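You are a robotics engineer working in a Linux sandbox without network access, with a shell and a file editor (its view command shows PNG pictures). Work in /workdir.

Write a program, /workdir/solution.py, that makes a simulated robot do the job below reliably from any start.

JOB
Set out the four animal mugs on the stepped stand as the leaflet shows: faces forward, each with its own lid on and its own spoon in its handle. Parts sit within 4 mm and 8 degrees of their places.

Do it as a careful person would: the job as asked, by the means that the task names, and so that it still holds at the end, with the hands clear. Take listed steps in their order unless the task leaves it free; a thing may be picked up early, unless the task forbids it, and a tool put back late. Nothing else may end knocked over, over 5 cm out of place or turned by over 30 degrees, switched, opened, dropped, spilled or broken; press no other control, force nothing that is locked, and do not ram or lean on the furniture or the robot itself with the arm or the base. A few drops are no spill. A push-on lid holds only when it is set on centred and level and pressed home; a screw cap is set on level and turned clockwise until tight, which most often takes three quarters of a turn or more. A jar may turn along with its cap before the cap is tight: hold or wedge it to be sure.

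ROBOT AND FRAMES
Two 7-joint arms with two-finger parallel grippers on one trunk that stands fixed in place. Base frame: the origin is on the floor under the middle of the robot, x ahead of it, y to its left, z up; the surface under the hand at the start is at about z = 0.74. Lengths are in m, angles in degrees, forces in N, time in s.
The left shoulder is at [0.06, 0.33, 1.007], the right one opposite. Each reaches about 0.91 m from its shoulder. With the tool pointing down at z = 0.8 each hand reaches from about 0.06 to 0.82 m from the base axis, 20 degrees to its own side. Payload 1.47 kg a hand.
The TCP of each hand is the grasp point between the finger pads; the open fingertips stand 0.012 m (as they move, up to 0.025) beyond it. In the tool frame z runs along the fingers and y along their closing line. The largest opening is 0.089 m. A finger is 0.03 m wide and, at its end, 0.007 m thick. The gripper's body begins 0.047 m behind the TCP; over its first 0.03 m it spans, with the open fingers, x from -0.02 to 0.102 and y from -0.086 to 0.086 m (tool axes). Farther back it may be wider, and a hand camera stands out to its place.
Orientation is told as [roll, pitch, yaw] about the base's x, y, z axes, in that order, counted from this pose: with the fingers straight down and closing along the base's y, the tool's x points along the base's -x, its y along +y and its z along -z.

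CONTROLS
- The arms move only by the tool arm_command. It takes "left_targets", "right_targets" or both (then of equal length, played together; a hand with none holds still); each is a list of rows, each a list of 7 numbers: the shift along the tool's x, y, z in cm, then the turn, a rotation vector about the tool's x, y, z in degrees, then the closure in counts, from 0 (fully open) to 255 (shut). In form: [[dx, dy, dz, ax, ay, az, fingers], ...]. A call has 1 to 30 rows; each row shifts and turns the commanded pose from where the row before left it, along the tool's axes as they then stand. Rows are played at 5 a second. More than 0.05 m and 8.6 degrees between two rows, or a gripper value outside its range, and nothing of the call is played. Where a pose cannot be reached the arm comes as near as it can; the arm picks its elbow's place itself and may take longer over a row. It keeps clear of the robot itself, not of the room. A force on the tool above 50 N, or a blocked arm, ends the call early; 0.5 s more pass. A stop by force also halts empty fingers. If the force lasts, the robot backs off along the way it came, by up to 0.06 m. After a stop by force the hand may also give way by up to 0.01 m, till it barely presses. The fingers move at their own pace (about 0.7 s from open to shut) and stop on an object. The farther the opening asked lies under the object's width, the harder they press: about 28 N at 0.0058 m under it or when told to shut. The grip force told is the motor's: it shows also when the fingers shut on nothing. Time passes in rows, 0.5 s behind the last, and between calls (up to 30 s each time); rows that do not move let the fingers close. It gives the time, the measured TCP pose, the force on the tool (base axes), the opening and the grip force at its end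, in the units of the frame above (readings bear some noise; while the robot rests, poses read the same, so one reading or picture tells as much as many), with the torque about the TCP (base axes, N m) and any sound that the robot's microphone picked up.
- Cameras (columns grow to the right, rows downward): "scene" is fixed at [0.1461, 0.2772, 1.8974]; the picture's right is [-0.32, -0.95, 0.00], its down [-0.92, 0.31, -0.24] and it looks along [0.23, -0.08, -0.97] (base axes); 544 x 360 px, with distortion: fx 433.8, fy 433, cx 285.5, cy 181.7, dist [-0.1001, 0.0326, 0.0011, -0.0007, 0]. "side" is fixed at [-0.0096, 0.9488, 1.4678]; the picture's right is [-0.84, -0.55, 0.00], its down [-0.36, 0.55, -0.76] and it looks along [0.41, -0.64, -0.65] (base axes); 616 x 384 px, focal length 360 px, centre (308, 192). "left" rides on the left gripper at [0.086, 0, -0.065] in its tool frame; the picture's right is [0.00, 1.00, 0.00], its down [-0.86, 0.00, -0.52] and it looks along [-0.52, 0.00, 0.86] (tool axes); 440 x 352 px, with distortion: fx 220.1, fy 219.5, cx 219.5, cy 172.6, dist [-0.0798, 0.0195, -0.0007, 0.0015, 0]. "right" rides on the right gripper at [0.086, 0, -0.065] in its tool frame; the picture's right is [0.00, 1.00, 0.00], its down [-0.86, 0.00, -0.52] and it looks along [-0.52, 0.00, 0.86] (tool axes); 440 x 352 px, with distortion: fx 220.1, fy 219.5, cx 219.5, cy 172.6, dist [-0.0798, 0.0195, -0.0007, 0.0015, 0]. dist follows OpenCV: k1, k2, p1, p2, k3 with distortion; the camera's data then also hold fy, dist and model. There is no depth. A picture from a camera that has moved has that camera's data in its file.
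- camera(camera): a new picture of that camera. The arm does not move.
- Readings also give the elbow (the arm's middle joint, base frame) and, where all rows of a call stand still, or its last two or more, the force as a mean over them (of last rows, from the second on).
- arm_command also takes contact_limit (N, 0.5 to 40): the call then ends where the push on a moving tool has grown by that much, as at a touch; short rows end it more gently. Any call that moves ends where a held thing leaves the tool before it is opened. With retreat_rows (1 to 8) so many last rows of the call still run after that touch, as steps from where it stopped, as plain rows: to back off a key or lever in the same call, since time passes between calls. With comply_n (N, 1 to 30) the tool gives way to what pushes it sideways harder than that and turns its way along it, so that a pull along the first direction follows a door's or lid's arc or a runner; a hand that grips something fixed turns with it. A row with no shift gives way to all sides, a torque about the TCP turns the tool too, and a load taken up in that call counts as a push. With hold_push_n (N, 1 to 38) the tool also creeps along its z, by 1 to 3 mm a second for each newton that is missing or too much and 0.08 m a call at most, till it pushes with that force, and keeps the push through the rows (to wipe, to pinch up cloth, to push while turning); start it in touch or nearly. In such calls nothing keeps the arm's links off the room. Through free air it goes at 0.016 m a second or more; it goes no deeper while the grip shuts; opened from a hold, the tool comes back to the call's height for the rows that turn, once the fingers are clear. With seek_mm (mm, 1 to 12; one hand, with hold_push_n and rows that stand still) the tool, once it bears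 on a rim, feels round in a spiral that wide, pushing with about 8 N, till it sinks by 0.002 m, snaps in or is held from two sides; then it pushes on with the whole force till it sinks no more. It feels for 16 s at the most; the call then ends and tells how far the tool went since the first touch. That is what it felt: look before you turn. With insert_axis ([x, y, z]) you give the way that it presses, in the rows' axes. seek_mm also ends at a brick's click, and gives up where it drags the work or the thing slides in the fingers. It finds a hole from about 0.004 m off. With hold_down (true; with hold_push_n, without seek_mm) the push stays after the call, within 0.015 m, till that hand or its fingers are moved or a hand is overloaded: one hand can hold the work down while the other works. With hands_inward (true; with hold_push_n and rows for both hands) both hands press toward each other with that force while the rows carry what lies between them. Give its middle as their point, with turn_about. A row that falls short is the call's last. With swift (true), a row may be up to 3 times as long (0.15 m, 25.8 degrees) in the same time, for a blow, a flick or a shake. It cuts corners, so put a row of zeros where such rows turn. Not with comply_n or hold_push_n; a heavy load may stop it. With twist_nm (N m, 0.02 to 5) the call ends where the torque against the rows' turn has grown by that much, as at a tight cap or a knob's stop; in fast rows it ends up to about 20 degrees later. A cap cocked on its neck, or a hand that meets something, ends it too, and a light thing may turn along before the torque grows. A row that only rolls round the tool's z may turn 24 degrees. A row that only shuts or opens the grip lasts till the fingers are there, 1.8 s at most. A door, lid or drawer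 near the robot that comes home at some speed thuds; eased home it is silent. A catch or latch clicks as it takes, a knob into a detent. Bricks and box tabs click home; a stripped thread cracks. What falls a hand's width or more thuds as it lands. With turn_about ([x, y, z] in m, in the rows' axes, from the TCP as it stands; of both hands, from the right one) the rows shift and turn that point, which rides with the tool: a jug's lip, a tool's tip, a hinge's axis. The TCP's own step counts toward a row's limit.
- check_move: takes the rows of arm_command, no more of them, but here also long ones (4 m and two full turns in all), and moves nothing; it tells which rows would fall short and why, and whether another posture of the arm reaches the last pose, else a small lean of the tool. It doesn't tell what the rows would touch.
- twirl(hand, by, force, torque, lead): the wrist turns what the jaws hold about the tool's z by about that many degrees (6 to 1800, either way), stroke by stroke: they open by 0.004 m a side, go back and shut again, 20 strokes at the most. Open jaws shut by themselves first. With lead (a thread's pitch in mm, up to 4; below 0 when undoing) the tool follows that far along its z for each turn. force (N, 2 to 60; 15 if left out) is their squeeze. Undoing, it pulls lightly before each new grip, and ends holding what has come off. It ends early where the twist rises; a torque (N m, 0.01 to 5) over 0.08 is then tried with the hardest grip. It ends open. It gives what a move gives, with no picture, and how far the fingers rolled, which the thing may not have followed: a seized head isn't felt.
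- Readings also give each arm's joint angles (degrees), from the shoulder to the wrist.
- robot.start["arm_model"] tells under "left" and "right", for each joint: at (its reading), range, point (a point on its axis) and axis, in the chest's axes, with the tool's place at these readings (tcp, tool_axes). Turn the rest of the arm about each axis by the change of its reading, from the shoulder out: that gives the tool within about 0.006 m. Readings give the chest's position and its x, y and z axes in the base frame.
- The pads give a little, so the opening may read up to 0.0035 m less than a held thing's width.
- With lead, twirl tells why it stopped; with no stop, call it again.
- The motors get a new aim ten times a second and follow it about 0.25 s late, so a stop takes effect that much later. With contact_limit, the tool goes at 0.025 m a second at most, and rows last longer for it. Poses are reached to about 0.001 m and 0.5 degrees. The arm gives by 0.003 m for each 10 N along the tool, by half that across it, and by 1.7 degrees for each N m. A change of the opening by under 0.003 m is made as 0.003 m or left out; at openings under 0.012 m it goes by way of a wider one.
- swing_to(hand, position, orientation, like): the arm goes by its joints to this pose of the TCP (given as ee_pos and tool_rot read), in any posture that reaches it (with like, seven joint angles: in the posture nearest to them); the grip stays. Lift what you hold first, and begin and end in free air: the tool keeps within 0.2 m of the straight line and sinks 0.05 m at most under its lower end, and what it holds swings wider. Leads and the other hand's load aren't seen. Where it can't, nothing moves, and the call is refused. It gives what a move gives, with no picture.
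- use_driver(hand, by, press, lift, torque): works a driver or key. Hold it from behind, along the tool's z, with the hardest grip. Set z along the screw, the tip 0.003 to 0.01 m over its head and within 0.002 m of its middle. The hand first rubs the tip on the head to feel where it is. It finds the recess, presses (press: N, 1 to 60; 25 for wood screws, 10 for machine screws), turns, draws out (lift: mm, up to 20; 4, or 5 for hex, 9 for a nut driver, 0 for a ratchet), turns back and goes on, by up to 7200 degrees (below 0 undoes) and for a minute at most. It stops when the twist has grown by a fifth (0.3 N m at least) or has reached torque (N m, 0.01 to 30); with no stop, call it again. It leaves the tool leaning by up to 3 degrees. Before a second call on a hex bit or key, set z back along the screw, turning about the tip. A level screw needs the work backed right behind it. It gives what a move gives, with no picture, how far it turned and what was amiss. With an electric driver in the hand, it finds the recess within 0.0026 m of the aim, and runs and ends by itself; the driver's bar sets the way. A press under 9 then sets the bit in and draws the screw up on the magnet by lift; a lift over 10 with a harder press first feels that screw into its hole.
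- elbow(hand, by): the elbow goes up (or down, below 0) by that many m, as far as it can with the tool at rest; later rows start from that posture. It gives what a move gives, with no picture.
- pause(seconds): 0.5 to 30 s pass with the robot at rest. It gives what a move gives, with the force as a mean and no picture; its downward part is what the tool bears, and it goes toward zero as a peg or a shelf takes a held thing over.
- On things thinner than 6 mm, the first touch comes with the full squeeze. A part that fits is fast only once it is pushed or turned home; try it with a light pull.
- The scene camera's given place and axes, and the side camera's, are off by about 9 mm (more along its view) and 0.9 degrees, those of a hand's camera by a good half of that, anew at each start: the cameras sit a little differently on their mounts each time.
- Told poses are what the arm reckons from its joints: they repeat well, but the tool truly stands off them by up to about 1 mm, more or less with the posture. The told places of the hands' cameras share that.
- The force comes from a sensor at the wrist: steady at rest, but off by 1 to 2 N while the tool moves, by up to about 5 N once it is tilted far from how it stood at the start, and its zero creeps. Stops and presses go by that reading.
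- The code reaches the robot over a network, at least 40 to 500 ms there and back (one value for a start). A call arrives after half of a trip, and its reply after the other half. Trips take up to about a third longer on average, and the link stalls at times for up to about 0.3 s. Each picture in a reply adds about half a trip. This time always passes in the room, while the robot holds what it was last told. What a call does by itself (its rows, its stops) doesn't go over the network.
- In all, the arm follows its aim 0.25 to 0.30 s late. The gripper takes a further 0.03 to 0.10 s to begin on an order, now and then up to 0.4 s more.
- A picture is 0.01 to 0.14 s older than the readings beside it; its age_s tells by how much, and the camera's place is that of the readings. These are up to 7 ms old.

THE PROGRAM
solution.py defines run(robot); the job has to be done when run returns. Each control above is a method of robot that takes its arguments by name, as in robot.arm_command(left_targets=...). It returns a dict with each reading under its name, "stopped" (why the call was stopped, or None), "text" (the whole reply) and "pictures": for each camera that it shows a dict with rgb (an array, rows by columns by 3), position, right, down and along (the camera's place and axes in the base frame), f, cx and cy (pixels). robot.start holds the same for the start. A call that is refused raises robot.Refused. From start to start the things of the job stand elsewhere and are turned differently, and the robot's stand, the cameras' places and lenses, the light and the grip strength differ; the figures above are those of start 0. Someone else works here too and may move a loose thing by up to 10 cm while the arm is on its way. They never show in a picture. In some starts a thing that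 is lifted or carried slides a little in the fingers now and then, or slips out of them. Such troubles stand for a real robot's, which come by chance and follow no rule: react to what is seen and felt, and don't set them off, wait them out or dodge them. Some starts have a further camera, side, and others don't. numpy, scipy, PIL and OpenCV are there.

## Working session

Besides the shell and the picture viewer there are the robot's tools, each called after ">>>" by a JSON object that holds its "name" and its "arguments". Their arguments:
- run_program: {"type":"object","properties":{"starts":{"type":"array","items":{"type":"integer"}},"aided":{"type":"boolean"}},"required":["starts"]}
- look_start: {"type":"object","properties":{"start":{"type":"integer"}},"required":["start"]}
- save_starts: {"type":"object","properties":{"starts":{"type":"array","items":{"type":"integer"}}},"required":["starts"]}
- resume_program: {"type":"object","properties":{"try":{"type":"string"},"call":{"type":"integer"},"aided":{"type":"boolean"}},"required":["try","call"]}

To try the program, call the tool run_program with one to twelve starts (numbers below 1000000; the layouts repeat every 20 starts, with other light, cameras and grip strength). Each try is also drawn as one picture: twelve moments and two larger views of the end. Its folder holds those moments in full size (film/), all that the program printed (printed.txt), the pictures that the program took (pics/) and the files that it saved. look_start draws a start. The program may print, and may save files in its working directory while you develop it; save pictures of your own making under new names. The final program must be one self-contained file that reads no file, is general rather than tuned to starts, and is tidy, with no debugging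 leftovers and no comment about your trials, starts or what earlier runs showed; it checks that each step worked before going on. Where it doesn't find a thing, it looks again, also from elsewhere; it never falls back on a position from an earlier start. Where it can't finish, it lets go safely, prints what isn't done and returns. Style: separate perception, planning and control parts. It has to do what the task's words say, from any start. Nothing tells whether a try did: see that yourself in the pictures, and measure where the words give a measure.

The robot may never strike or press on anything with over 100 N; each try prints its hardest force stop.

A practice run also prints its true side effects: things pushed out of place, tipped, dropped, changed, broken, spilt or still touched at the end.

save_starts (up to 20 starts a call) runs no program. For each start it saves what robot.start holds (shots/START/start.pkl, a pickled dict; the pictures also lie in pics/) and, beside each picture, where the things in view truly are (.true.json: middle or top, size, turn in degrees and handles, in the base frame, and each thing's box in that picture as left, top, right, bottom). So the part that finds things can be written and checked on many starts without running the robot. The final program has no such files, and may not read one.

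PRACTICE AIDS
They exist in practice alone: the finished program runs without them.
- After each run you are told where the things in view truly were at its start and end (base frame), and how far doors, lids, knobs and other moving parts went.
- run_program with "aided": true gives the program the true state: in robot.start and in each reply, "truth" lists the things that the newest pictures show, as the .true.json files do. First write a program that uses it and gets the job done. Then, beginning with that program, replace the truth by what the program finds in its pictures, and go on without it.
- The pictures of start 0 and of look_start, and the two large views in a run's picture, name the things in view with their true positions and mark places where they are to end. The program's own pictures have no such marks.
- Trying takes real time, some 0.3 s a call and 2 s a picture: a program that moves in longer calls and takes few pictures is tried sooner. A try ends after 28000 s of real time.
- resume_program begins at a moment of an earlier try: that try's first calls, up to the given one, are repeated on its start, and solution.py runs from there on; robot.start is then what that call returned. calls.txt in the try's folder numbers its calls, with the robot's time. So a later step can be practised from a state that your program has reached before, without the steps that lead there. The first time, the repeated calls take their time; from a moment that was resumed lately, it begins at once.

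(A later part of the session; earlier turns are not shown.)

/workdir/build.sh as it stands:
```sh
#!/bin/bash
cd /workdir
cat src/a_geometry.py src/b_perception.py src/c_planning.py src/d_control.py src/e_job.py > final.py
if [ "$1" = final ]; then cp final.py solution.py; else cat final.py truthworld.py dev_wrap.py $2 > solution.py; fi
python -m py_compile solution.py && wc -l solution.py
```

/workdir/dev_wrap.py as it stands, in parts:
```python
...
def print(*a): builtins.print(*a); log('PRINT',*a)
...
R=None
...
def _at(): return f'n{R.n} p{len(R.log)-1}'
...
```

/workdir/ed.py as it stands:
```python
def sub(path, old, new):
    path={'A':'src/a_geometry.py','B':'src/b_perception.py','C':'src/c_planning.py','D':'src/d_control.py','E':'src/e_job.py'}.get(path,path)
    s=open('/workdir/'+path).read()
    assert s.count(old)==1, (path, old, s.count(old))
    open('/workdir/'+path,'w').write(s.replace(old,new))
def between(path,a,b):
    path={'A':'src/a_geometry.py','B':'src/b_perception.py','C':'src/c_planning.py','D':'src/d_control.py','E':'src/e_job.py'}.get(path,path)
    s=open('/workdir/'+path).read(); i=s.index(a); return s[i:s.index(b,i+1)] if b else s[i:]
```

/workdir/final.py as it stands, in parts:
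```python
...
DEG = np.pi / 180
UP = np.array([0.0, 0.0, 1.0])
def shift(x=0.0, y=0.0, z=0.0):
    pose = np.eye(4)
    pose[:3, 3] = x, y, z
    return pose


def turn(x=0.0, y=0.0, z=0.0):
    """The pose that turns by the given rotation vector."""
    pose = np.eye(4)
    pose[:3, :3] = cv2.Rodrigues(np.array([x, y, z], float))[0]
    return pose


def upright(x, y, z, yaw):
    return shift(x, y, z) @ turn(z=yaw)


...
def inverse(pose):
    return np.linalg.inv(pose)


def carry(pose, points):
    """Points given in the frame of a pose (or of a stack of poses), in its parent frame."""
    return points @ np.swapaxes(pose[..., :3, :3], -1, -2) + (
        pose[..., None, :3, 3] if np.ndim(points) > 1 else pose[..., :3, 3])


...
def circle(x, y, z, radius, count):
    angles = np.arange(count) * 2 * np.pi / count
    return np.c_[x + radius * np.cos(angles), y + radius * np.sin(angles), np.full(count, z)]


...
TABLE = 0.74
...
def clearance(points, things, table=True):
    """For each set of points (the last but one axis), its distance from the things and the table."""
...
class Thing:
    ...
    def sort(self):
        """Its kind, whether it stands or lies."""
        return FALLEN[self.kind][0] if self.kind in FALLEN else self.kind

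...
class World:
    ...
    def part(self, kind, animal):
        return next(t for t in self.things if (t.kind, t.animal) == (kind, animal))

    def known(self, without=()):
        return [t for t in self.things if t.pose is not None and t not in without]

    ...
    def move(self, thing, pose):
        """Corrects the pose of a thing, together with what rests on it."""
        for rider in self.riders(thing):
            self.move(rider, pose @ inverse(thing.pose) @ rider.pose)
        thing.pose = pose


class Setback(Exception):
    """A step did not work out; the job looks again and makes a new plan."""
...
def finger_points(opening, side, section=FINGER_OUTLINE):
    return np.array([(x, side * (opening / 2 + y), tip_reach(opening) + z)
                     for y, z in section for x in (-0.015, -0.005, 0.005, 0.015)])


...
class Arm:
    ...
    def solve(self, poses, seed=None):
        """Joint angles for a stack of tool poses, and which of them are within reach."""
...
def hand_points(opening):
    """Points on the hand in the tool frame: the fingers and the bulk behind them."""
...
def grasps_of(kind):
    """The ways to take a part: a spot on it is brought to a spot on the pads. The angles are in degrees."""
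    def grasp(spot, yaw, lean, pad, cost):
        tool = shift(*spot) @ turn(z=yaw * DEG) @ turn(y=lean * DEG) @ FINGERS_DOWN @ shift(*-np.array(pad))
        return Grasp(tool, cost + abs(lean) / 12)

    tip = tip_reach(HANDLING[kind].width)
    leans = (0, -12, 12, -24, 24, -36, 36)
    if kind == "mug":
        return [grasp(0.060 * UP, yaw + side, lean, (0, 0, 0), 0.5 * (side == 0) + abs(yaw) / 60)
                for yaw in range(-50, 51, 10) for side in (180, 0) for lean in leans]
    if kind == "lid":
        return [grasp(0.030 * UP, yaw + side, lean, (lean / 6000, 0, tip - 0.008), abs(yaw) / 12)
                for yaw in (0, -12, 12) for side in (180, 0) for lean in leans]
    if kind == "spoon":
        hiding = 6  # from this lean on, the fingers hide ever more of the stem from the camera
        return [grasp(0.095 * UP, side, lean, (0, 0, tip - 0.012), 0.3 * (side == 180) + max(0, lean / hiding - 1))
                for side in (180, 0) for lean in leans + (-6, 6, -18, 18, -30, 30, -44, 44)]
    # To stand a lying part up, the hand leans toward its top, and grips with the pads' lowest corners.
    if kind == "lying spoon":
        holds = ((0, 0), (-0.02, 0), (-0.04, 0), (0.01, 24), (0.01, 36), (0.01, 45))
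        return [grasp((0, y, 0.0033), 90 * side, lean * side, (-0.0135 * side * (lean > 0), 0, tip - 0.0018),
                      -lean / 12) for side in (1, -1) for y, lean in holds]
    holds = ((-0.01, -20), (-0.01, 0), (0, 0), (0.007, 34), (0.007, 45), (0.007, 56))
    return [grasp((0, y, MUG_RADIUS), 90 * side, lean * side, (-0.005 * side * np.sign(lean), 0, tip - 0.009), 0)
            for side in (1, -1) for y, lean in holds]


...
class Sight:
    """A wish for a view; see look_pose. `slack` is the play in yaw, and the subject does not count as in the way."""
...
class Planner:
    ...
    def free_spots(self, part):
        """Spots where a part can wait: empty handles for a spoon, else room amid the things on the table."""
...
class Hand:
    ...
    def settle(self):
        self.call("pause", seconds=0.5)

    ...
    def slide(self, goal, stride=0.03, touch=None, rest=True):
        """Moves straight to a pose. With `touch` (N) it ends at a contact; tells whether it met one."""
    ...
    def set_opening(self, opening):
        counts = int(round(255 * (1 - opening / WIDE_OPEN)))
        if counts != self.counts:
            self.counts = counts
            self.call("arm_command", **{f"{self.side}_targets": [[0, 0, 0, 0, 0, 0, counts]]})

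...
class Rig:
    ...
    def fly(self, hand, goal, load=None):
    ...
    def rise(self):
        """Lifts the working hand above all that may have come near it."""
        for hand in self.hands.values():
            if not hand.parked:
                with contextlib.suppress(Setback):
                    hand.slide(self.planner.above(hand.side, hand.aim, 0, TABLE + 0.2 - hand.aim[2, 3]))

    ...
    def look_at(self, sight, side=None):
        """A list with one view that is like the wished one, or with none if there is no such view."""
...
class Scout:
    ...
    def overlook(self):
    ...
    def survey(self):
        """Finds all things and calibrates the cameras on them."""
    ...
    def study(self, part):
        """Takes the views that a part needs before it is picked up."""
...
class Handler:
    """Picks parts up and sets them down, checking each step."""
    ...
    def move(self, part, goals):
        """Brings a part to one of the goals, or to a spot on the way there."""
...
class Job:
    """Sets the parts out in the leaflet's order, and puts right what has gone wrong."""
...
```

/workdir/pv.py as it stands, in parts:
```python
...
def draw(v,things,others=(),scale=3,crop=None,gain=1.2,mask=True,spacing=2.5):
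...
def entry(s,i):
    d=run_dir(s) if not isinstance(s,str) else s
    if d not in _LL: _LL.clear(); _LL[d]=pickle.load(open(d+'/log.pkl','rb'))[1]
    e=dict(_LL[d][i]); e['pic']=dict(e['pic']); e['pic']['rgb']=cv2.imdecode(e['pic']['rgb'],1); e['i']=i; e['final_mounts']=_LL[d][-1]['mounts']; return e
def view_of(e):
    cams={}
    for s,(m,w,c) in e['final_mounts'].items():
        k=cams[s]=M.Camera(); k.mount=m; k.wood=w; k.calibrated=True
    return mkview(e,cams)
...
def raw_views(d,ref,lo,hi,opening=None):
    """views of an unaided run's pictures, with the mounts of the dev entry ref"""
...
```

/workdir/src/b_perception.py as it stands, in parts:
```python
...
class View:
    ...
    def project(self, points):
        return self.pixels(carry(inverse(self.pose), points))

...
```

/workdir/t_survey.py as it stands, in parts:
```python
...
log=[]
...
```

```bash
cd /workdir && export OMP_NUM_THREADS=1 OPENBLAS_NUM_THREADS=1 && cat > dev_flip.py <<'E'

# dev test: lids are let fall upside down once, so that their recovery is exercised
_flipped=set(); _sd=Handler.set_down; _go=grasps_of; _steep=[False]
def grasps_of(kind):
    g=_go(kind)
    if kind=='lid' and _steep[0]: g=[x for x in g if abs(x.tool[2,2])<np.cos(30*DEG)]
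    return g
_mv=Handler.move
def _mv2(self,part,goals):
    _steep[0]=part.kind=='lid' and part not in _flipped
    if _steep[0]: goals=[part.pose]
    return _mv(self,part,goals)
Handler.move=_mv2
def _sd2(self,hand,part,goal):
    if part.kind=='lid' and part not in _flipped:
        _flipped.add(part)
        pose=hand.pose@self.grip; arm=self.planner.arms[hand.side]; opts=[]
        spots=self.planner.free_spots(part); others=self.world.known([part])
        room=clearance(spots[:,None]+circle(0,0,.03,.05,12),others,table=False)-0.1*np.linalg.norm(spots-pose[:3,3],axis=1)
        for spot in spots[np.argsort(-room)[:12]]:
            for yaw in range(0,360,30):
                for lean in (112,-112):
                  for h in (0.075,0.1,0.125):
                    flat=upright(*spot,yaw*DEG)@inverse(self.grip); axis=flat[:3,1]*lean*DEG; c=spot+0.03*UP
                    tool=shift(*(spot+h*UP))@turn(*axis)@shift(*-c)@flat
                    if tool[2,2]<-0.1:
                        g=min(clearance(carry(tool,hand_points(0.05)),others),0.02)
                        if g>0.015 and arm.solve(np.array([tool,shift(z=.08)@tool]))[1].all(): opts.append((g-0.1*h+0.002*np.random.rand(),tool))
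            if len(opts)>2: break
        if opts:
            tool=max(opts,key=lambda o:o[0])[1]; part.pose=pose
            self.rig.fly(hand,tool,part)
            log('TIP',part,_at())
            hand.set_opening(0.05); hand.settle(); hand.settle()
            hand.slide(hand.aim@shift(z=-0.03)); hand.slide(shift(z=0.07)@hand.aim); hand.set_opening(0)
            raise Setback('tipped')
    return _sd(self,hand,part,goal)
Handler.set_down=_sd2
E
cp dev_flip.py dev_flip_data.py; cat >> dev_flip_data.py <<'E'
def _run_data(self):
    self.scout.survey(); self.homes={}
    for lid in self.world.parts[4:8]:
        try:
            self.scout.study(lid); self.handler.move(lid,[lid.pose])
        except Astray as a:
            self.rig.rise()
            def find_again():
                for yaw in (0,90,180,270): self.rig.look_at(Sight(np.append(a.spot,TABLE+0.06),yaw*DEG,62*DEG,0.32))
                t=R.truth[f'{lid.animal} lid']; log('LIES',t,_at())
                for yaw in (20,140,260): self.rig.look_at(Sight(np.array(t['centre']),yaw*DEG,55*DEG,0.18))
                lid.pose=upright(*t['centre'][:2],TABLE,0)
            find_again()
        except Setback as e: log('SETBACK',e)
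    self.scout.overlook()
Job.run=_run_data
E
./build.sh dev dev_flip_data.py; (python t_survey.py 029 031 027 > o1.txt 2>&1 &)
```

```text
2218 solution.py
```

>>> {"name": "run_program", "arguments": {"starts": [381,383,384,386], "aided": true}}

```text
start 381: the program ran to its end; ended at 477 s after 247 calls; force stops 0; side effects: none; picture: runs/032_start381/film.png
truly, at the start (base frame, m): stepped mug stand middle [0.403, 0.19, 0.773], turned 4.0 degrees; bunny mug middle [0.291, 0.486, 0.776], turned -119.0 degrees; bunny lid middle [0.393, -0.208, 0.762], turned 0.0 degrees; pink china spoon middle [0.488, -0.04, 0.803], turned -93.0 degrees; frog mug middle [0.511, 0.625, 0.776], turned -161.0 degrees; frog lid middle [0.267, -0.025, 0.758], turned -90.0 degrees; green china spoon middle [0.483, -0.144, 0.803], turned -93.0 degrees; fox mug middle [0.547, 0.44, 0.776], turned 109.0 degrees; fox lid middle [0.579, -0.038, 0.758], turned -3.0 degrees; orange china spoon middle [0.485, -0.092, 0.803], turned -93.0 degrees; koala mug middle [0.315, 0.669, 0.776], turned -174.0 degrees; koala lid middle [0.386, -0.018, 0.758], turned -90.0 degrees; grey china spoon middle [0.491, 0.012, 0.803], turned -93.0 degrees; spoon block middle [0.488, -0.066, 0.758], turned -93.0 degrees; mug display leaflet middle [0.737, 0.11, 0.873], turned -90.0 degrees
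truly, at the end (base frame, m): stepped mug stand middle [0.403, 0.19, 0.773], turned 4.0 degrees; bunny mug middle [0.291, 0.486, 0.776], turned -119.0 degrees; bunny lid middle [0.419, -0.146, 0.762], turned -168.0 degrees; pink china spoon middle [0.49, -0.039, 0.803], turned -93.0 degrees; frog mug middle [0.511, 0.625, 0.776], turned -161.0 degrees; frog lid middle [0.267, -0.025, 0.758], turned -90.0 degrees; green china spoon middle [0.492, -0.143, 0.803], turned -92.0 degrees; fox mug middle [0.547, 0.44, 0.776], turned 109.0 degrees; fox lid middle [0.579, -0.038, 0.758], turned -3.0 degrees; orange china spoon middle [0.493, -0.091, 0.803], turned -91.0 degrees; koala mug middle [0.315, 0.669, 0.776], turned -174.0 degrees; koala lid middle [0.386, -0.018, 0.758], turned -90.0 degrees; grey china spoon middle [0.492, 0.012, 0.803], turned -91.0 degrees; red glass pane middle [0.355, -0.645, 0.794], turned -90.0 degrees; red glass pane middle [0.355, -0.725, 0.794], turned -90.0 degrees; pane rack middle [0.405, -0.725, 0.751], turned -90.0 degrees
Not in place: the frog mug (not set out)
Not in place: the bunny mug (not set out)
Not in place: the koala mug (not set out)
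Not in place: the fox mug (not set out)
Not in place: the frog lid (not set out)
Not in place: the bunny lid (not set out)
Not in place: the koala lid (not set out)
Not in place: the fox lid (not set out)
Not in place: the frog spoon (not set out)
Not in place: the bunny spoon (not set out)
Not in place: the koala spoon (not set out)
Not in place: the fox spoon (not set out)

start 383: the program ran to its end; ended at 439 s after 214 calls; force stops 0; side effects: none; picture: runs/032_start383/film.png
truly, at the start (base frame, m): stepped mug stand middle [0.385, 0.16, 0.773], turned -90.0 degrees; bunny mug middle [0.273, 0.386, 0.776], turned -94.0 degrees; bunny lid middle [0.573, 0.027, 0.762], turned -43.0 degrees; pink china spoon middle [0.452, -0.098, 0.803], turned -101.0 degrees; frog mug middle [0.444, 0.543, 0.776], turned -53.0 degrees; frog lid middle [0.323, -0.111, 0.758], turned -35.0 degrees; green china spoon middle [0.432, -0.2, 0.803], turned -101.0 degrees; fox mug middle [0.583, 0.392, 0.776], turned 39.0 degrees; fox lid middle [0.563, -0.089, 0.758], turned -5.0 degrees; orange china spoon middle [0.442, -0.149, 0.803], turned -101.0 degrees; koala mug middle [0.295, 0.539, 0.776], turned 64.0 degrees; koala lid middle [0.298, -0.252, 0.758], turned -117.0 degrees; grey china spoon middle [0.461, -0.047, 0.803], turned -101.0 degrees; spoon block middle [0.448, -0.123, 0.758], turned -101.0 degrees; mug display leaflet middle [0.754, 0.071, 0.873], turned -92.0 degrees
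truly, at the end (base frame, m): stepped mug stand middle [0.385, 0.16, 0.773], turned -90.0 degrees; bunny mug middle [0.273, 0.386, 0.776], turned -94.0 degrees; bunny lid middle [0.573, 0.027, 0.762], turned -43.0 degrees; pink china spoon middle [0.452, -0.098, 0.803], turned -101.0 degrees; frog mug middle [0.444, 0.543, 0.776], turned -53.0 degrees; frog lid middle [0.324, -0.111, 0.758], turned -35.0 degrees; green china spoon middle [0.432, -0.2, 0.803], turned -101.0 degrees; fox mug middle [0.583, 0.392, 0.776], turned 39.0 degrees; fox lid middle [0.564, -0.089, 0.758], turned -5.0 degrees; orange china spoon middle [0.442, -0.149, 0.803], turned -101.0 degrees; koala mug middle [0.295, 0.539, 0.776], turned 64.0 degrees; koala lid middle [0.299, -0.253, 0.758], turned -117.0 degrees; grey china spoon middle [0.461, -0.047, 0.803], turned -101.0 degrees; red glass pane middle [0.355, -0.695, 0.794], turned -90.0 degrees; red glass pane middle [0.355, -0.775, 0.794], turned -90.0 degrees; teal glass pane middle [0.455, -0.695, 0.794], turned -90.0 degrees
Not in place: the frog mug (not set out)
Not in place: the bunny mug (not set out)
Not in place: the koala mug (not set out)
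Not in place: the fox mug (not set out)
Not in place: the frog lid (not set out)
Not in place: the bunny lid (not set out)
Not in place: the koala lid (not set out)
Not in place: the fox lid (not set out)
Not in place: the frog spoon (not set out)
Not in place: the bunny spoon (not set out)
Not in place: the koala spoon (not set out)
Not in place: the fox spoon (not set out)

start 384: the program ran to its end; ended at 320 s after 203 calls; force stops 0; side effects: none; picture: runs/032_start384/film.png
truly, at the start (base frame, m): stepped mug stand middle [0.448, 0.254, 0.773], turned -92.0 degrees; bunny mug middle [0.309, 0.503, 0.776], turned -129.0 degrees; bunny lid middle [0.399, -0.205, 0.762], turned 112.0 degrees; pink china spoon middle [0.516, -0.041, 0.803], turned -73.0 degrees; frog mug middle [0.509, 0.65, 0.776], turned -57.0 degrees; frog lid middle [0.252, 0.006, 0.758], turned -94.0 degrees; green china spoon middle [0.546, -0.141, 0.803], turned -73.0 degrees; fox mug middle [0.497, 0.498, 0.776], turned 7.0 degrees; fox lid middle [0.266, -0.13, 0.758], turned -172.0 degrees; orange china spoon middle [0.531, -0.091, 0.803], turned -73.0 degrees; koala mug middle [0.293, 0.694, 0.776], turned -76.0 degrees; koala lid middle [0.373, 0.004, 0.758], turned -76.0 degrees; grey china spoon middle [0.501, 0.009, 0.803], turned -73.0 degrees; spoon block middle [0.525, -0.066, 0.758], turned -73.0 degrees; mug display leaflet middle [0.732, 0.278, 0.873], turned -84.0 degrees
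truly, at the end (base frame, m): stepped mug stand middle [0.448, 0.254, 0.773], turned -92.0 degrees; bunny mug middle [0.309, 0.503, 0.776], turned -129.0 degrees; bunny lid middle [0.399, -0.205, 0.762], turned 112.0 degrees; pink china spoon middle [0.516, -0.041, 0.803], turned -73.0 degrees; frog mug middle [0.509, 0.65, 0.776], turned -57.0 degrees; frog lid middle [0.252, 0.006, 0.758], turned -94.0 degrees; green china spoon middle [0.546, -0.141, 0.803], turned -73.0 degrees; fox mug middle [0.497, 0.498, 0.776], turned 7.0 degrees; fox lid middle [0.266, -0.13, 0.758], turned -172.0 degrees; orange china spoon middle [0.531, -0.091, 0.803], turned -73.0 degrees; koala mug middle [0.293, 0.694, 0.776], turned -76.0 degrees; koala lid middle [0.374, 0.004, 0.758], turned -76.0 degrees; grey china spoon middle [0.501, 0.009, 0.803], turned -73.0 degrees; red glass pane middle [0.355, -0.675, 0.794], turned -90.0 degrees; red glass pane middle [0.355, -0.595, 0.794], turned -90.0 degrees; red glass pane middle [0.355, -0.755, 0.794], turned -90.0 degrees
Not in place: the frog mug (not set out)
Not in place: the bunny mug (not set out)
Not in place: the koala mug (not set out)
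Not in place: the fox mug (not set out)
Not in place: the frog lid (not set out)
Not in place: the bunny lid (not set out)
Not in place: the koala lid (not set out)
Not in place: the fox lid (not set out)
Not in place: the frog spoon (not set out)
Not in place: the bunny spoon (not set out)
Not in place: the koala spoon (not set out)
Not in place: the fox spoon (not set out)

start 386: the program ran to its end; ended at 350 s after 197 calls; force stops 0; side effects: none; picture: runs/032_start386/film.png
truly, at the start (base frame, m): stepped mug stand middle [0.562, 0.244, 0.773], turned -11.0 degrees; bunny mug middle [0.381, 0.515, 0.776], turned -110.0 degrees; bunny lid middle [0.497, -0.113, 0.762], turned -130.0 degrees; pink china spoon middle [0.649, -0.028, 0.803], turned -99.0 degrees; frog mug middle [0.656, 0.609, 0.776], turned -148.0 degrees; frog lid middle [0.371, 0.031, 0.758], turned -89.0 degrees; green china spoon middle [0.633, -0.13, 0.803], turned -99.0 degrees; fox mug middle [0.529, 0.547, 0.776], turned -85.0 degrees; fox lid middle [0.376, -0.085, 0.758], turned -69.0 degrees; orange china spoon middle [0.641, -0.079, 0.803], turned -99.0 degrees; koala mug middle [0.444, 0.713, 0.776], turned -36.0 degrees; koala lid middle [0.541, 0.024, 0.758], turned -98.0 degrees; grey china spoon middle [0.658, 0.024, 0.803], turned -99.0 degrees; mug display leaflet middle [0.849, 0.226, 0.873], turned -91.0 degrees; spoon block middle [0.647, -0.054, 0.758], turned -99.0 degrees
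truly, at the end (base frame, m): stepped mug stand middle [0.562, 0.244, 0.773], turned -11.0 degrees; bunny mug middle [0.381, 0.515, 0.776], turned -110.0 degrees; bunny lid middle [0.498, -0.113, 0.762], turned -130.0 degrees; pink china spoon middle [0.649, -0.028, 0.803], turned -99.0 degrees; frog mug middle [0.656, 0.609, 0.776], turned -148.0 degrees; frog lid middle [0.371, 0.031, 0.758], turned -89.0 degrees; green china spoon middle [0.633, -0.13, 0.803], turned -99.0 degrees; fox mug middle [0.529, 0.547, 0.776], turned -85.0 degrees; fox lid middle [0.376, -0.085, 0.758], turned -69.0 degrees; orange china spoon middle [0.641, -0.079, 0.803], turned -99.0 degrees; koala mug middle [0.444, 0.713, 0.776], turned -36.0 degrees; koala lid middle [0.541, 0.024, 0.758], turned -98.0 degrees; grey china spoon middle [0.658, 0.024, 0.803], turned -99.0 degrees; red glass pane middle [0.455, -0.595, 0.794], turned -90.0 degrees
Not in place: the frog mug (not set out)
Not in place: the bunny mug (not set out)
Not in place: the koala mug (not set out)
Not in place: the fox mug (not set out)
Not in place: the frog lid (not set out)
Not in place: the bunny lid (not set out)
Not in place: the koala lid (not set out)
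Not in place: the fox lid (not set out)
Not in place: the frog spoon (not set out)
Not in place: the bunny spoon (not set out)
Not in place: the koala spoon (not set out)
Not in place: the fox spoon (not set out)
```

```bash
cd /workdir && cat o1.txt | cut -c1-200; grep -h -E "TIP|LIES|SETBACK|grasp|STOP|REFUSED" runs/032*/dev.txt | cut -c1-200
```

```text
343   block good 0.47 (m0.30 s0.73) bad 0.00 (m0.00 s0.00) [0.73, 0.42, 0.4] []
344   block good 0.37 (m0.21 s0.67) bad 0.00 (m0.00 s0.00) [0.67, 0.4, 0.37] []
345   block good 0.44 (m0.28 s0.68) bad 0.00 (m0.00 s0.00) [0.68, 0.4, 0.39] []
347   block good 0.50 (m0.31 s0.82) bad 0.32 (m0.19 s0.52) [0.82, 0.52, 0.46] []
348   block good 0.42 (m0.24 s0.74) bad 0.00 (m0.00 s0.00) [0.74, 0.44, 0.42] []
349   block good 0.44 (m0.25 s0.75) bad 0.29 (m0.18 s0.46) [0.75, 0.46, 0.42] []
351   block good 0.45 (m0.28 s0.71) bad 0.27 (m0.16 s0.44) [0.71, 0.44, 0.39] []
352   block good 0.51 (m0.33 s0.78) bad 0.35 (m0.24 s0.51) [0.78, 0.51, 0.44] []
354   block good 0.44 (m0.26 s0.74) bad 0.29 (m0.18 s0.47) [0.74, 0.47, 0.41] []
355   block good 0.48 (m0.31 s0.74) bad 0.31 (m0.19 s0.50) [0.74, 0.5, 0.39] []
356   block good 0.48 (m0.30 s0.76) bad 0.00 (m0.00 s0.00) [0.76, 0.44, 0.44] []
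357   block good 0.45 (m0.30 s0.69) bad 0.30 (m0.21 s0.44) [0.69, 0.44, 0.39] []
344   block good 0.37 (m0.20 s0.67) bad 0.24 (m0.13 s0.41) [0.67, 0.41, 0.37] []
365   block good 0.47 (m0.31 s0.71) bad 0.00 (m0.00 s0.00) [0.71, 0.4, 0.4] []
371   block good 0.37 (m0.21 s0.66) bad 0.00 (m0.00 s0.00) [0.66, 0.38, 0.38] []
frog lid left grasp[  0. -36. 180.] cost4.6 t 172.0
  STOP 88 move/reach_for stopped in row 2 (left hand): the force on the tool changed by as much as was asked; the commanded pose now lies on the row's line, as far along as the tool got
  SETBACK move n92 p21: the fingers did not come around the frog lid
SETBACK the fingers did not come around the frog lid
bunny lid left grasp[  0.  36. 180.] cost4.6 t 221.0
  REFUSED 119 move it found no way there; nothing moved
TIP bunny lid n124 p25
  SETBACK move n134 p25: the bunny lid is not where it was
LIES {'name': 'bunny lid', 'centre': [0.419, -0.146, 0.762], 'size': [0.078, 0.078, 0.044], 'yaw': -168.0, 'tilt': 0, 'foot_top_z': [0.74, 0.784]} n150 p29
koala lid left grasp[  0.  36. 180.] cost3.6 t 339.2
  STOP 176 move/reach_for stopped in row 2 (left hand): the force on the tool changed by as much as was asked; the commanded pose now lies on the row's line, as far along as the tool got
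  SETBACK move n180 p36: the fingers did not come around the koala lid
SETBACK the fingers did not come around the koala lid
fox lid left grasp[  0.  36. 180.] cost6.2 t 377.7
  STOP 198 move/reach_for stopped in row 1 (left hand): the force on the tool changed by as much as was asked; the commanded pose now lies on the row's line, as far along as the tool got
  SETBACK move n202 p40: the fingers did not come around the fox lid
SETBACK the fingers did not come around the fox lid
frog lid right grasp[  0.  36. 180.] cost4.6 t 185.1
  STOP 93 move/reach_for stopped in row 3 (right hand): the force on the tool changed by as much as was asked; the commanded pose now lies on the row's line, as far along as the tool got
  SETBACK move n97 p21: the fingers did not come around the frog lid
SETBACK the fingers did not come around the frog lid
bunny lid right grasp[ 0. 36.  0.] cost4.6 t 240.6
  STOP 118 move/reach_for stopped in row 4 (right hand): the force on the tool changed by as much as was asked; the commanded pose now lies on the row's line, as far along as the tool got
  SETBACK move n122 p25: the fingers did not come around the bunny lid
SETBACK the fingers did not come around the bunny lid
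koala lid left grasp[  0.  36. 180.] cost3.6 t 291.3
  STOP 143 move/reach_for stopped in row 3 (left hand): the force on the tool changed by as much as was asked; the commanded pose now lies on the row's line, as far along as the tool got
  SETBACK move n147 p29: the fingers did not come around the koala lid
SETBACK the fingers did not come around the koala lid
fox lid right grasp[  0.  36. -12.] cost8.1 t 339.8
  STOP 168 move/reach_for stopped in row 3 (right hand): the force on the tool changed by as much as was asked; the commanded pose now lies on the row's line, as far along as the tool got
  SETBACK move n172 p33: the fingers did not come around the fox lid
SETBACK the fingers did not come around the fox lid
frog lid right grasp[  0. -36.   0.] cost3.6 t 142.4
  STOP 84 move/reach_for stopped in row 3 (right hand): the force on the tool changed by as much as was asked; the commanded pose now lies on the row's line, as far along as the tool got
  SETBACK move n88 p21: the fingers did not come around the frog lid
SETBACK the fingers did not come around the frog lid
bunny lid right grasp[  0.  36. 180.] cost4.6 t 170.3
  STOP 110 move/reach_for stopped in row 3 (right hand): the force on the tool changed by as much as was asked; the commanded pose now lies on the row's line, as far along as the tool got
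  SETBACK move n114 p25: the fingers did not come around the bunny lid
SETBACK the fingers did not come around the bunny lid
koala lid right grasp[  0. -36. 180.] cost3.6 t 204.7
  STOP 131 move/reach_for stopped in row 2 (right hand): the force on the tool changed by as much as was asked; the commanded pose now lies on the row's line, as far along as the tool got
  SETBACK move n135 p29: the fingers did not come around the koala lid
SETBACK the fingers did not come around the koala lid
fox lid left grasp[  0.  36. 180.] cost3.6 t 237.9
  STOP 153 move/reach_for stopped in row 2 (left hand): the force on the tool changed by as much as was asked; the commanded pose now lies on the row's line, as far along as the tool got
  SETBACK move n157 p33: the fingers did not come around the fox lid
SETBACK the fingers did not come around the fox lid
frog lid right grasp[ 0. 36.  0.] cost3.6 t 159.1
  STOP 85 move/reach_for stopped in row 2 (right hand): the force on the tool changed by as much as was asked; the commanded pose now lies on the row's line, as far along as the tool got
  SETBACK move n89 p21: the fingers did not come around the frog lid
SETBACK the fingers did not come around the frog lid
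bunny lid left grasp[  0.  36. 180.] cost4.6 t 190.1
  STOP 108 move/reach_for stopped in row 4 (left hand): the force on the tool changed by as much as was asked; the commanded pose now lies on the row's line, as far along as the tool got
  SETBACK move n112 p25: the fingers did not come around the bunny lid
SETBACK the fingers did not come around the bunny lid
koala lid left grasp[  0.  36. 180.] cost3.6 t 228.6
  STOP 129 move/reach_for stopped in row 3 (left hand): the force on the tool changed by as much as was asked; the commanded pose now lies on the row's line, as far along as the tool got
  SETBACK move n133 p29: the fingers did not come around the koala lid
SETBACK the fingers did not come around the koala lid
fox lid left grasp[  0. -36. 180.] cost4.1 t 259.2
  STOP 148 move/reach_for stopped in row 4 (left hand): the force on the tool changed by as much as was asked; the commanded pose now lies on the row's line, as far along as the tool got
  SETBACK move n152 p33: the fingers did not come around the fox lid
SETBACK the fingers did not come around the fox lid
```

```bash
cd /workdir && export OMP_NUM_THREADS=1 OPENBLAS_NUM_THREADS=1 && cat > t_x.py <<'E'
from pv import *
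for g in M.grasps_of('lid')[:7]:
    P=M.carry(g.tool,M.finger_points(0.017,1)); Q=M.carry(g.tool,M.finger_points(0.04,1))
    print(np.round(np.degrees(np.arcsin(g.tool[2,0]))),(1000*P[P[:,2].argmin()]).round(1),(1000*Q[Q[:,2].argmin()]).round(1),(1000*P[:4]).round(1).tolist())
E
python t_x.py; cat runs/0[12]*/dev.txt | grep -E "^[a-z]+ lid (left|right) grasp" | sed -E 's/.*grasp\[ *(-?[0-9.]+) +(-?[0-9.]+) .*/\2/' | sort | uniq -c; tail -n 12 o1.txt | cut -c1-200
```

```text
0.0 [-15.   -8.5  22. ] [-15.  -20.   23.1] [[-15.0, -8.5, 22.0], [-5.0, -8.5, 22.0], [5.0, -8.5, 22.0], [15.0, -8.5, 22.0]]
-12.0 [15.  -8.5 18.6] [ 15.2 -20.   19.7] [[-14.4, -8.5, 24.9], [-4.6, -8.5, 22.8], [5.2, -8.5, 20.7], [15.0, -8.5, 18.6]]
12.0 [-15.   -8.5  18.6] [-15.2 -20.   19.7] [[-15.0, -8.5, 18.6], [-5.2, -8.5, 20.7], [4.6, -8.5, 22.8], [14.4, -8.5, 24.9]]
-24.0 [14.1 -8.5 15. ] [ 14.6 -20.   16. ] [[-13.3, -8.5, 27.2], [-4.2, -8.5, 23.1], [5.0, -8.5, 19.0], [14.1, -8.5, 15.0]]
24.0 [-14.1  -8.5  15. ] [-14.6 -20.   16. ] [[-14.1, -8.5, 15.0], [-5.0, -8.5, 19.0], [4.2, -8.5, 23.1], [13.3, -8.5, 27.2]]
-36.0 [12.3 -8.5 11.2] [ 12.9 -20.   12.1] [[-12.0, -8.5, 28.8], [-3.9, -8.5, 22.9], [4.2, -8.5, 17.1], [12.3, -8.5, 11.2]]
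36.0 [-12.3  -8.5  11.2] [-12.9 -20.   12.1] [[-12.3, -8.5, 11.2], [-4.2, -8.5, 17.1], [3.9, -8.5, 22.9], [12.0, -8.5, 28.8]]
     13 -12.
      1 -24.
    452 0.
      6 12.
347   block good 0.50 (m0.31 s0.82) bad 0.32 (m0.19 s0.52) [0.82, 0.52, 0.46] []
348   block good 0.42 (m0.24 s0.74) bad 0.00 (m0.00 s0.00) [0.74, 0.44, 0.42] []
349   block good 0.44 (m0.25 s0.75) bad 0.29 (m0.18 s0.46) [0.75, 0.46, 0.42] []
351   block good 0.45 (m0.28 s0.71) bad 0.27 (m0.16 s0.44) [0.71, 0.44, 0.39] []
352   block good 0.51 (m0.33 s0.78) bad 0.35 (m0.24 s0.51) [0.78, 0.51, 0.44] []
354   block good 0.44 (m0.26 s0.74) bad 0.29 (m0.18 s0.47) [0.74, 0.47, 0.41] []
355   block good 0.48 (m0.31 s0.74) bad 0.31 (m0.19 s0.50) [0.74, 0.5, 0.39] []
356   block good 0.48 (m0.30 s0.76) bad 0.00 (m0.00 s0.00) [0.76, 0.44, 0.44] []
357   block good 0.45 (m0.30 s0.69) bad 0.30 (m0.21 s0.44) [0.69, 0.44, 0.39] []
344   block good 0.37 (m0.20 s0.67) bad 0.24 (m0.13 s0.41) [0.67, 0.41, 0.37] []
365   block good 0.47 (m0.31 s0.71) bad 0.00 (m0.00 s0.00) [0.71, 0.4, 0.4] []
371   block good 0.37 (m0.21 s0.66) bad 0.00 (m0.00 s0.00) [0.66, 0.38, 0.38] []
```

```bash
cd /workdir && export OMP_NUM_THREADS=1 OPENBLAS_NUM_THREADS=1 && python - <<'E'
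from ed import *
sub('C','(lean / 6000, 0, tip - 0.008)','(-lean / 3100, 0, tip - 0.008)')
E
python t_x.py; pgrep -f t_survey; tail -n 5 o1.txt | cut -c1-250; ./build.sh dev dev_flip_data.py
```

```text
0.0 [-15.   -8.5  22. ] [-15.  -20.   23.1] [[-15.0, -8.5, 22.0], [-5.0, -8.5, 22.0], [5.0, -8.5, 22.0], [15.0, -8.5, 22.0]]
-12.0 [ 9.2 -8.5 19.9] [  9.5 -20.   20.9] [[-20.1, -8.5, 26.1], [-10.3, -8.5, 24.0], [-0.6, -8.5, 21.9], [9.2, -8.5, 19.9]]
12.0 [-9.2 -8.5 19.9] [ -9.5 -20.   20.9] [[-9.2, -8.5, 19.9], [0.6, -8.5, 21.9], [10.3, -8.5, 24.0], [20.1, -8.5, 26.1]]
-24.0 [ 3.4 -8.5 19.7] [  3.8 -20.   20.8] [[-24.0, -8.5, 31.9], [-14.9, -8.5, 27.9], [-5.8, -8.5, 23.8], [3.4, -8.5, 19.7]]
24.0 [-3.4 -8.5 19.7] [ -3.8 -20.   20.8] [[-3.4, -8.5, 19.7], [5.8, -8.5, 23.8], [14.9, -8.5, 27.9], [24.0, -8.5, 31.9]]
-36.0 [-2.  -8.5 21.5] [ -1.3 -20.   22.4] [[-26.2, -8.5, 39.2], [-18.1, -8.5, 33.3], [-10.1, -8.5, 27.4], [-2.0, -8.5, 21.5]]
36.0 [ 2.  -8.5 21.5] [  1.3 -20.   22.4] [[2.0, -8.5, 21.5], [10.1, -8.5, 27.4], [18.1, -8.5, 33.3], [26.2, -8.5, 39.2]]
10645
357   block good 0.45 (m0.30 s0.69) bad 0.30 (m0.21 s0.44) [0.69, 0.44, 0.39] []
344   block good 0.37 (m0.20 s0.67) bad 0.24 (m0.13 s0.41) [0.67, 0.41, 0.37] []
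365   block good 0.47 (m0.31 s0.71) bad 0.00 (m0.00 s0.00) [0.71, 0.4, 0.4] []
371   block good 0.37 (m0.21 s0.66) bad 0.00 (m0.00 s0.00) [0.66, 0.38, 0.38] []
372   block good 0.42 (m0.25 s0.69) bad 0.29 (m0.18 s0.45) [0.69, 0.45, 0.4] []
2218 solution.py
```

>>> {"name": "run_program", "arguments": {"starts": [383,386], "aided": true}}

```text
start 383: the program ran to its end; ended at 635 s after 314 calls; force stops 0; side effects: none; picture: runs/033_start383/film.png
truly, at the start (base frame, m): stepped mug stand middle [0.385, 0.16, 0.773], turned -90.0 degrees; bunny mug middle [0.273, 0.386, 0.776], turned -94.0 degrees; bunny lid middle [0.573, 0.027, 0.762], turned -43.0 degrees; pink china spoon middle [0.452, -0.098, 0.803], turned -101.0 degrees; frog mug middle [0.444, 0.543, 0.776], turned -53.0 degrees; frog lid middle [0.323, -0.111, 0.758], turned -35.0 degrees; green china spoon middle [0.432, -0.2, 0.803], turned -101.0 degrees; fox mug middle [0.583, 0.392, 0.776], turned 39.0 degrees; fox lid middle [0.563, -0.089, 0.758], turned -5.0 degrees; orange china spoon middle [0.442, -0.149, 0.803], turned -101.0 degrees; koala mug middle [0.295, 0.539, 0.776], turned 64.0 degrees; koala lid middle [0.298, -0.252, 0.758], turned -117.0 degrees; grey china spoon middle [0.461, -0.047, 0.803], turned -101.0 degrees; spoon block middle [0.448, -0.123, 0.758], turned -101.0 degrees; mug display leaflet middle [0.754, 0.071, 0.873], turned -92.0 degrees
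truly, at the end (base frame, m): stepped mug stand middle [0.385, 0.16, 0.773], turned -90.0 degrees; bunny mug middle [0.273, 0.386, 0.776], turned -94.0 degrees; bunny lid middle [0.573, 0.026, 0.762], turned -44.0 degrees; pink china spoon middle [0.452, -0.098, 0.803], turned -101.0 degrees; frog mug middle [0.444, 0.543, 0.776], turned -53.0 degrees; frog lid middle [0.382, -0.054, 0.758], turned 175.0 degrees; green china spoon middle [0.432, -0.2, 0.803], turned -101.0 degrees; fox mug middle [0.583, 0.392, 0.776], turned 39.0 degrees; fox lid middle [0.563, -0.088, 0.758], turned -4.0 degrees; orange china spoon middle [0.442, -0.149, 0.803], turned -101.0 degrees; koala mug middle [0.295, 0.539, 0.776], turned 64.0 degrees; koala lid middle [0.607, 0.477, 0.758], turned 92.0 degrees; grey china spoon middle [0.461, -0.047, 0.803], turned -101.0 degrees; red glass pane middle [0.355, -0.695, 0.794], turned -90.0 degrees; red glass pane middle [0.355, -0.775, 0.794], turned -90.0 degrees; teal glass pane middle [0.455, -0.695, 0.794], turned -90.0 degrees
Not in place: the frog mug (not set out)
Not in place: the bunny mug (not set out)
Not in place: the koala mug (not set out)
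Not in place: the fox mug (not set out)
Not in place: the frog lid (not set out)
Not in place: the bunny lid (not set out)
Not in place: the koala lid (not set out)
Not in place: the fox lid (not set out)
Not in place: the frog spoon (not set out)
Not in place: the bunny spoon (not set out)
Not in place: the koala spoon (not set out)
Not in place: the fox spoon (not set out)

start 386: the program ran to its end; ended at 416 s after 227 calls; force stops 0; side effects: none; picture: runs/033_start386/film.png
truly, at the start (base frame, m): stepped mug stand middle [0.562, 0.244, 0.773], turned -11.0 degrees; bunny mug middle [0.381, 0.515, 0.776], turned -110.0 degrees; bunny lid middle [0.497, -0.113, 0.762], turned -130.0 degrees; pink china spoon middle [0.649, -0.028, 0.803], turned -99.0 degrees; frog mug middle [0.656, 0.609, 0.776], turned -148.0 degrees; frog lid middle [0.371, 0.031, 0.758], turned -89.0 degrees; green china spoon middle [0.633, -0.13, 0.803], turned -99.0 degrees; fox mug middle [0.529, 0.547, 0.776], turned -85.0 degrees; fox lid middle [0.376, -0.085, 0.758], turned -69.0 degrees; orange china spoon middle [0.641, -0.079, 0.803], turned -99.0 degrees; koala mug middle [0.444, 0.713, 0.776], turned -36.0 degrees; koala lid middle [0.541, 0.024, 0.758], turned -98.0 degrees; grey china spoon middle [0.658, 0.024, 0.803], turned -99.0 degrees; mug display leaflet middle [0.849, 0.226, 0.873], turned -91.0 degrees; spoon block middle [0.647, -0.054, 0.758], turned -99.0 degrees
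truly, at the end (base frame, m): stepped mug stand middle [0.562, 0.244, 0.773], turned -11.0 degrees; bunny mug middle [0.381, 0.515, 0.776], turned -110.0 degrees; bunny lid middle [0.497, -0.113, 0.762], turned -130.0 degrees; pink china spoon middle [0.649, -0.028, 0.803], turned -99.0 degrees; frog mug middle [0.656, 0.609, 0.776], turned -148.0 degrees; frog lid middle [0.431, -0.001, 0.758], turned 117.0 degrees; green china spoon middle [0.633, -0.13, 0.803], turned -99.0 degrees; fox mug middle [0.529, 0.547, 0.776], turned -85.0 degrees; fox lid middle [0.376, -0.085, 0.758], turned -69.0 degrees; orange china spoon middle [0.641, -0.079, 0.803], turned -99.0 degrees; koala mug middle [0.444, 0.713, 0.776], turned -36.0 degrees; koala lid middle [0.541, 0.024, 0.758], turned -98.0 degrees; grey china spoon middle [0.658, 0.024, 0.803], turned -99.0 degrees; red glass pane middle [0.455, -0.595, 0.794], turned -90.0 degrees
Not in place: the frog mug (not set out)
Not in place: the bunny mug (not set out)
Not in place: the koala mug (not set out)
Not in place: the fox mug (not set out)
Not in place: the frog lid (not set out)
Not in place: the bunny lid (not set out)
Not in place: the koala lid (not set out)
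Not in place: the fox lid (not set out)
Not in place: the frog spoon (not set out)
Not in place: the bunny spoon (not set out)
Not in place: the koala spoon (not set out)
Not in place: the fox spoon (not set out)
```

```bash
cd /workdir && grep -h -E "TIP|LIES|SETBACK|grasp|STOP|REFUSED" runs/033*/dev.txt | cut -c1-170; tail -n 9 o1.txt | cut -c1-250
```

```text
frog lid left grasp[   0.   36. -168.] cost4.0 t 184.8
TIP frog lid n95 p21
  SETBACK move n105 p21: the frog lid is not where it was
LIES {'name': 'frog lid', 'centre': [0.382, -0.054, 0.758], 'size': [0.078, 0.078, 0.037], 'yaw': 175.0, 'tilt': 0, 'foot_top_z': [0.74, 0.777]} n119 p25
bunny lid right grasp[ 0. 36.  0.] cost4.0 t 289.4
koala lid left grasp[  0.  36. 180.] cost3.0 t 379.0
TIP koala lid n199 p40
  SETBACK move n209 p40: the koala lid is not where it was
LIES {'name': 'koala lid', 'centre': [0.607, 0.477, 0.758], 'size': [0.08, 0.078, 0.037], 'yaw': 92.0, 'tilt': 0, 'foot_top_z': [0.74, 0.777]} n224 p44
fox lid right grasp[  0.  36. -12.] cost4.1 t 502.6
frog lid right grasp[  0. -36.   0.] cost3.0 t 159.1
TIP frog lid n92 p21
  SETBACK move n102 p21: the right hand fell short of its pose
SETBACK the right hand fell short of its pose
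  n107 p22 BELIES frog lid FAIL m0.02 err[ 55.1  37.9   0.  154.1]
  SETBACK study n107 p22: the frog lid is not where it was
LIES {'name': 'bunny lid', 'centre': [0.497, -0.113, 0.762], 'size': [0.078, 0.078, 0.044], 'yaw': -130.0, 'tilt': 0, 'foot_top_z': [0.74, 0.784]} n122 p26
  n135 p30 BELIES frog lid FAIL m-0.02 err[ 55.1  37.9   0.  154.1]
  SETBACK study n135 p30: the frog lid is not where it was
LIES {'name': 'koala lid', 'centre': [0.541, 0.024, 0.758], 'size': [0.08, 0.078, 0.037], 'yaw': -98.0, 'tilt': 0, 'foot_top_z': [0.74, 0.777]} n150 p34
  n163 p38 BELIES frog lid FAIL m0.00 err[ 55.1  37.9   0.  154.1]
  SETBACK study n163 p38: the frog lid is not where it was
LIES {'name': 'fox lid', 'centre': [0.376, -0.085, 0.758], 'size': [0.078, 0.078, 0.037], 'yaw': -69.0, 'tilt': 0, 'foot_top_z': [0.74, 0.777]} n177 p42
373   block good 0.40 (m0.22 s0.72) bad 0.28 (m0.18 s0.43) [0.72, 0.43, 0.41] []
374   block good 0.46 (m0.28 s0.76) bad 0.26 (m0.14 s0.46) [0.76, 0.46, 0.42] []
375   block good 0.44 (m0.28 s0.70) bad 0.28 (m0.18 s0.46) [0.7, 0.46, 0.04] []
376   block good 0.46 (m0.28 s0.74) bad 0.00 (m0.00 s0.00) [0.74, 0.43, 0.42] []
377   block good 0.44 (m0.28 s0.69) bad 0.00 (m0.00 s0.00) [0.69, 0.41, 0.4] []
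378   block good 0.46 (m0.29 s0.73) bad 0.32 (m0.20 s0.51) [0.73, 0.51, 0.4] []
379   block good 0.41 (m0.28 s0.62) bad 0.24 (m0.15 s0.39) [0.62, 0.39, 0.33] []
380   block good 0.46 (m0.30 s0.71) bad 0.32 (m0.22 s0.48) [0.71, 0.48, 0.4] []
4290   block good 0.46 (m0.28 s0.77) bad 0.00 (m0.00 s0.00) [0.77, 0.45, 0.42] []
```

```bash
cd /workdir && export OMP_NUM_THREADS=1 OPENBLAS_NUM_THREADS=1 && cat > t_x.py <<'E'
from pv import *
ims=[]
for i,c in ((26,[0.382, -0.054, 0.758]),(45,[0.607, 0.477, 0.758])):
    v=view_of(entry(383,i)); ims.append(draw(v,[],crop=(np.array(c),60),scale=3,mask=False))
ref=entry(384,20); c=np.array([0.452,0.026,0.758])
V=raw_views('runs/030_start4164',ref,195,330); print([v.n for v in V])
def px(v): 
    u=v.project(c); return sample_ok(v,u)
def sample_ok(v,u): return 40<u[0]<430 and 40<u[1]<300
V=[v for v in V if px(v)]; V.sort(key=lambda v:np.linalg.norm(v.pose[:3,3]-c)); print([(v.n,round(np.linalg.norm(v.pose[:3,3]-c),2)) for v in V[:6]])
ims+=[cv2.resize(draw(v,[],crop=(c,45),scale=4,mask=False),(360,360)) for v in V[:6]]
cv2.imwrite('v/x.png',np.vstack([np.hstack(ims[:4]),np.hstack(ims[4:8])]))
E
python t_x.py; sed -n 196,222p runs/030_start4164/calls.txt | tr '\n' ';'
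```

```text
[198, 202, 216, 219, 222, 226, 233, 237, 240, 243, 251, 256, 260, 264, 267, 270, 278, 283, 290, 295, 303, 310, 313, 316, 323, 326]
[(219, np.float64(0.33)), (216, np.float64(0.37)), (222, np.float64(0.39)), (226, np.float64(0.42)), (323, np.float64(0.44)), (326, np.float64(0.45))]
196 309.0 s swing_to;197 311.4 s swing_to;198 312.5 s pause;199 315.2 s swing_to;200 317.1 s swing_to;201 318.1 s pause;202 318.2 s camera;203 321.0 s swing_to;204 322.1 s pause;205 322.2 s camera;206 325.1 s swing_to;207 326.3 s pause;208 326.4 s camera;209 328.8 s swing_to;210 329.9 s pause;211 330.0 s camera;212 332.0 s swing_to;213 334.6 s swing_to;214 335.7 s pause;215 337.6 s swing_to;216 339.4 s swing_to;217 340.5 s pause;218 340.6 s camera;219 343.4 s swing_to;220 346.1 s swing_to;221 348.8 s swing_to;222 350.1 s pause;
```

View /workdir/v/x.png

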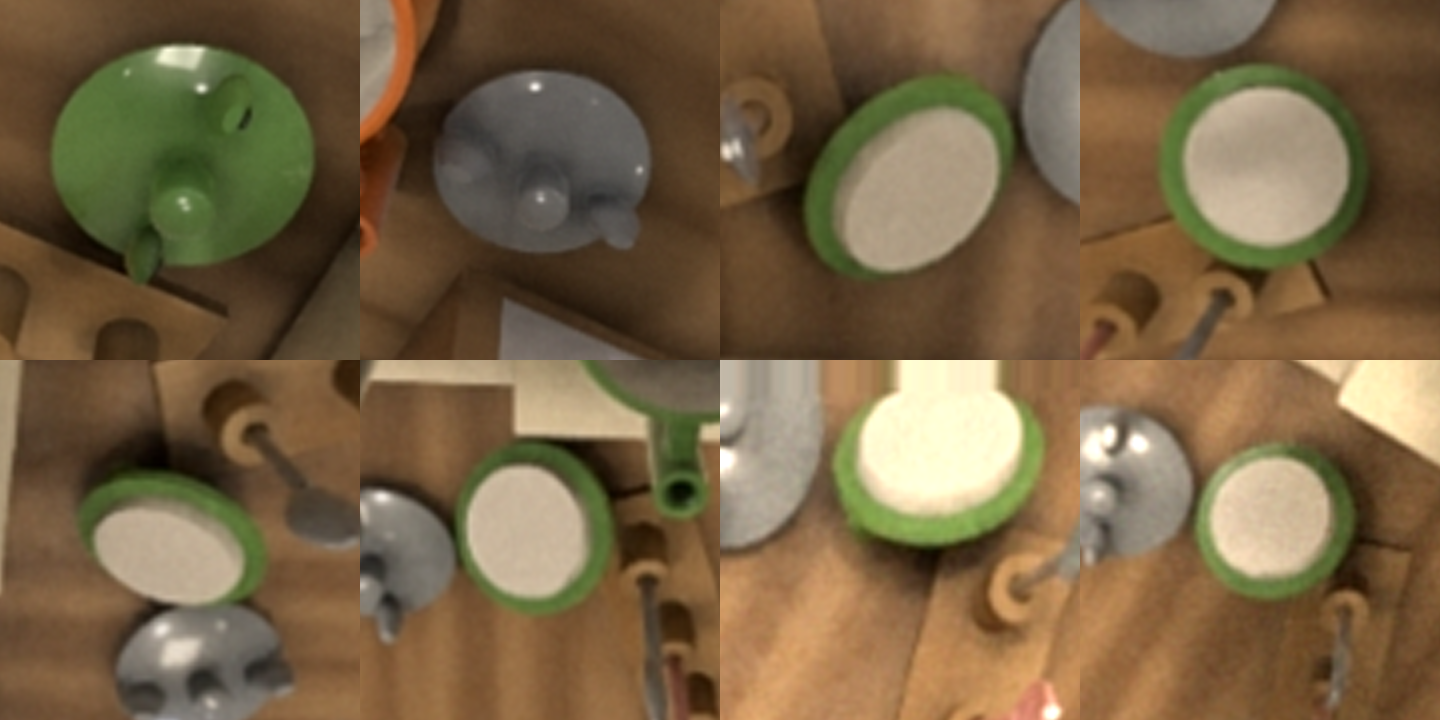

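```bash
cd /workdir && cat > dev_look.py <<'E'

def _run_data(self):
    self.scout.survey()
    t=R.truth['frog lid']; log('LIES',t,_at()); c=np.array(t['centre'])
    self.world.part('lid','frog').pose=upright(*c[:2],TABLE,0)
    for yaw in (0,90,180,270): self.rig.look_at(Sight(np.append(c[:2],TABLE+0.06),yaw*DEG,62*DEG,0.32))
    for yaw in (20,90,160,230,300): self.rig.look_at(Sight(c,yaw*DEG,55*DEG,0.18))
Job.run=_run_data
E
./build.sh dev dev_look.py
```

```text
2172 solution.py
```

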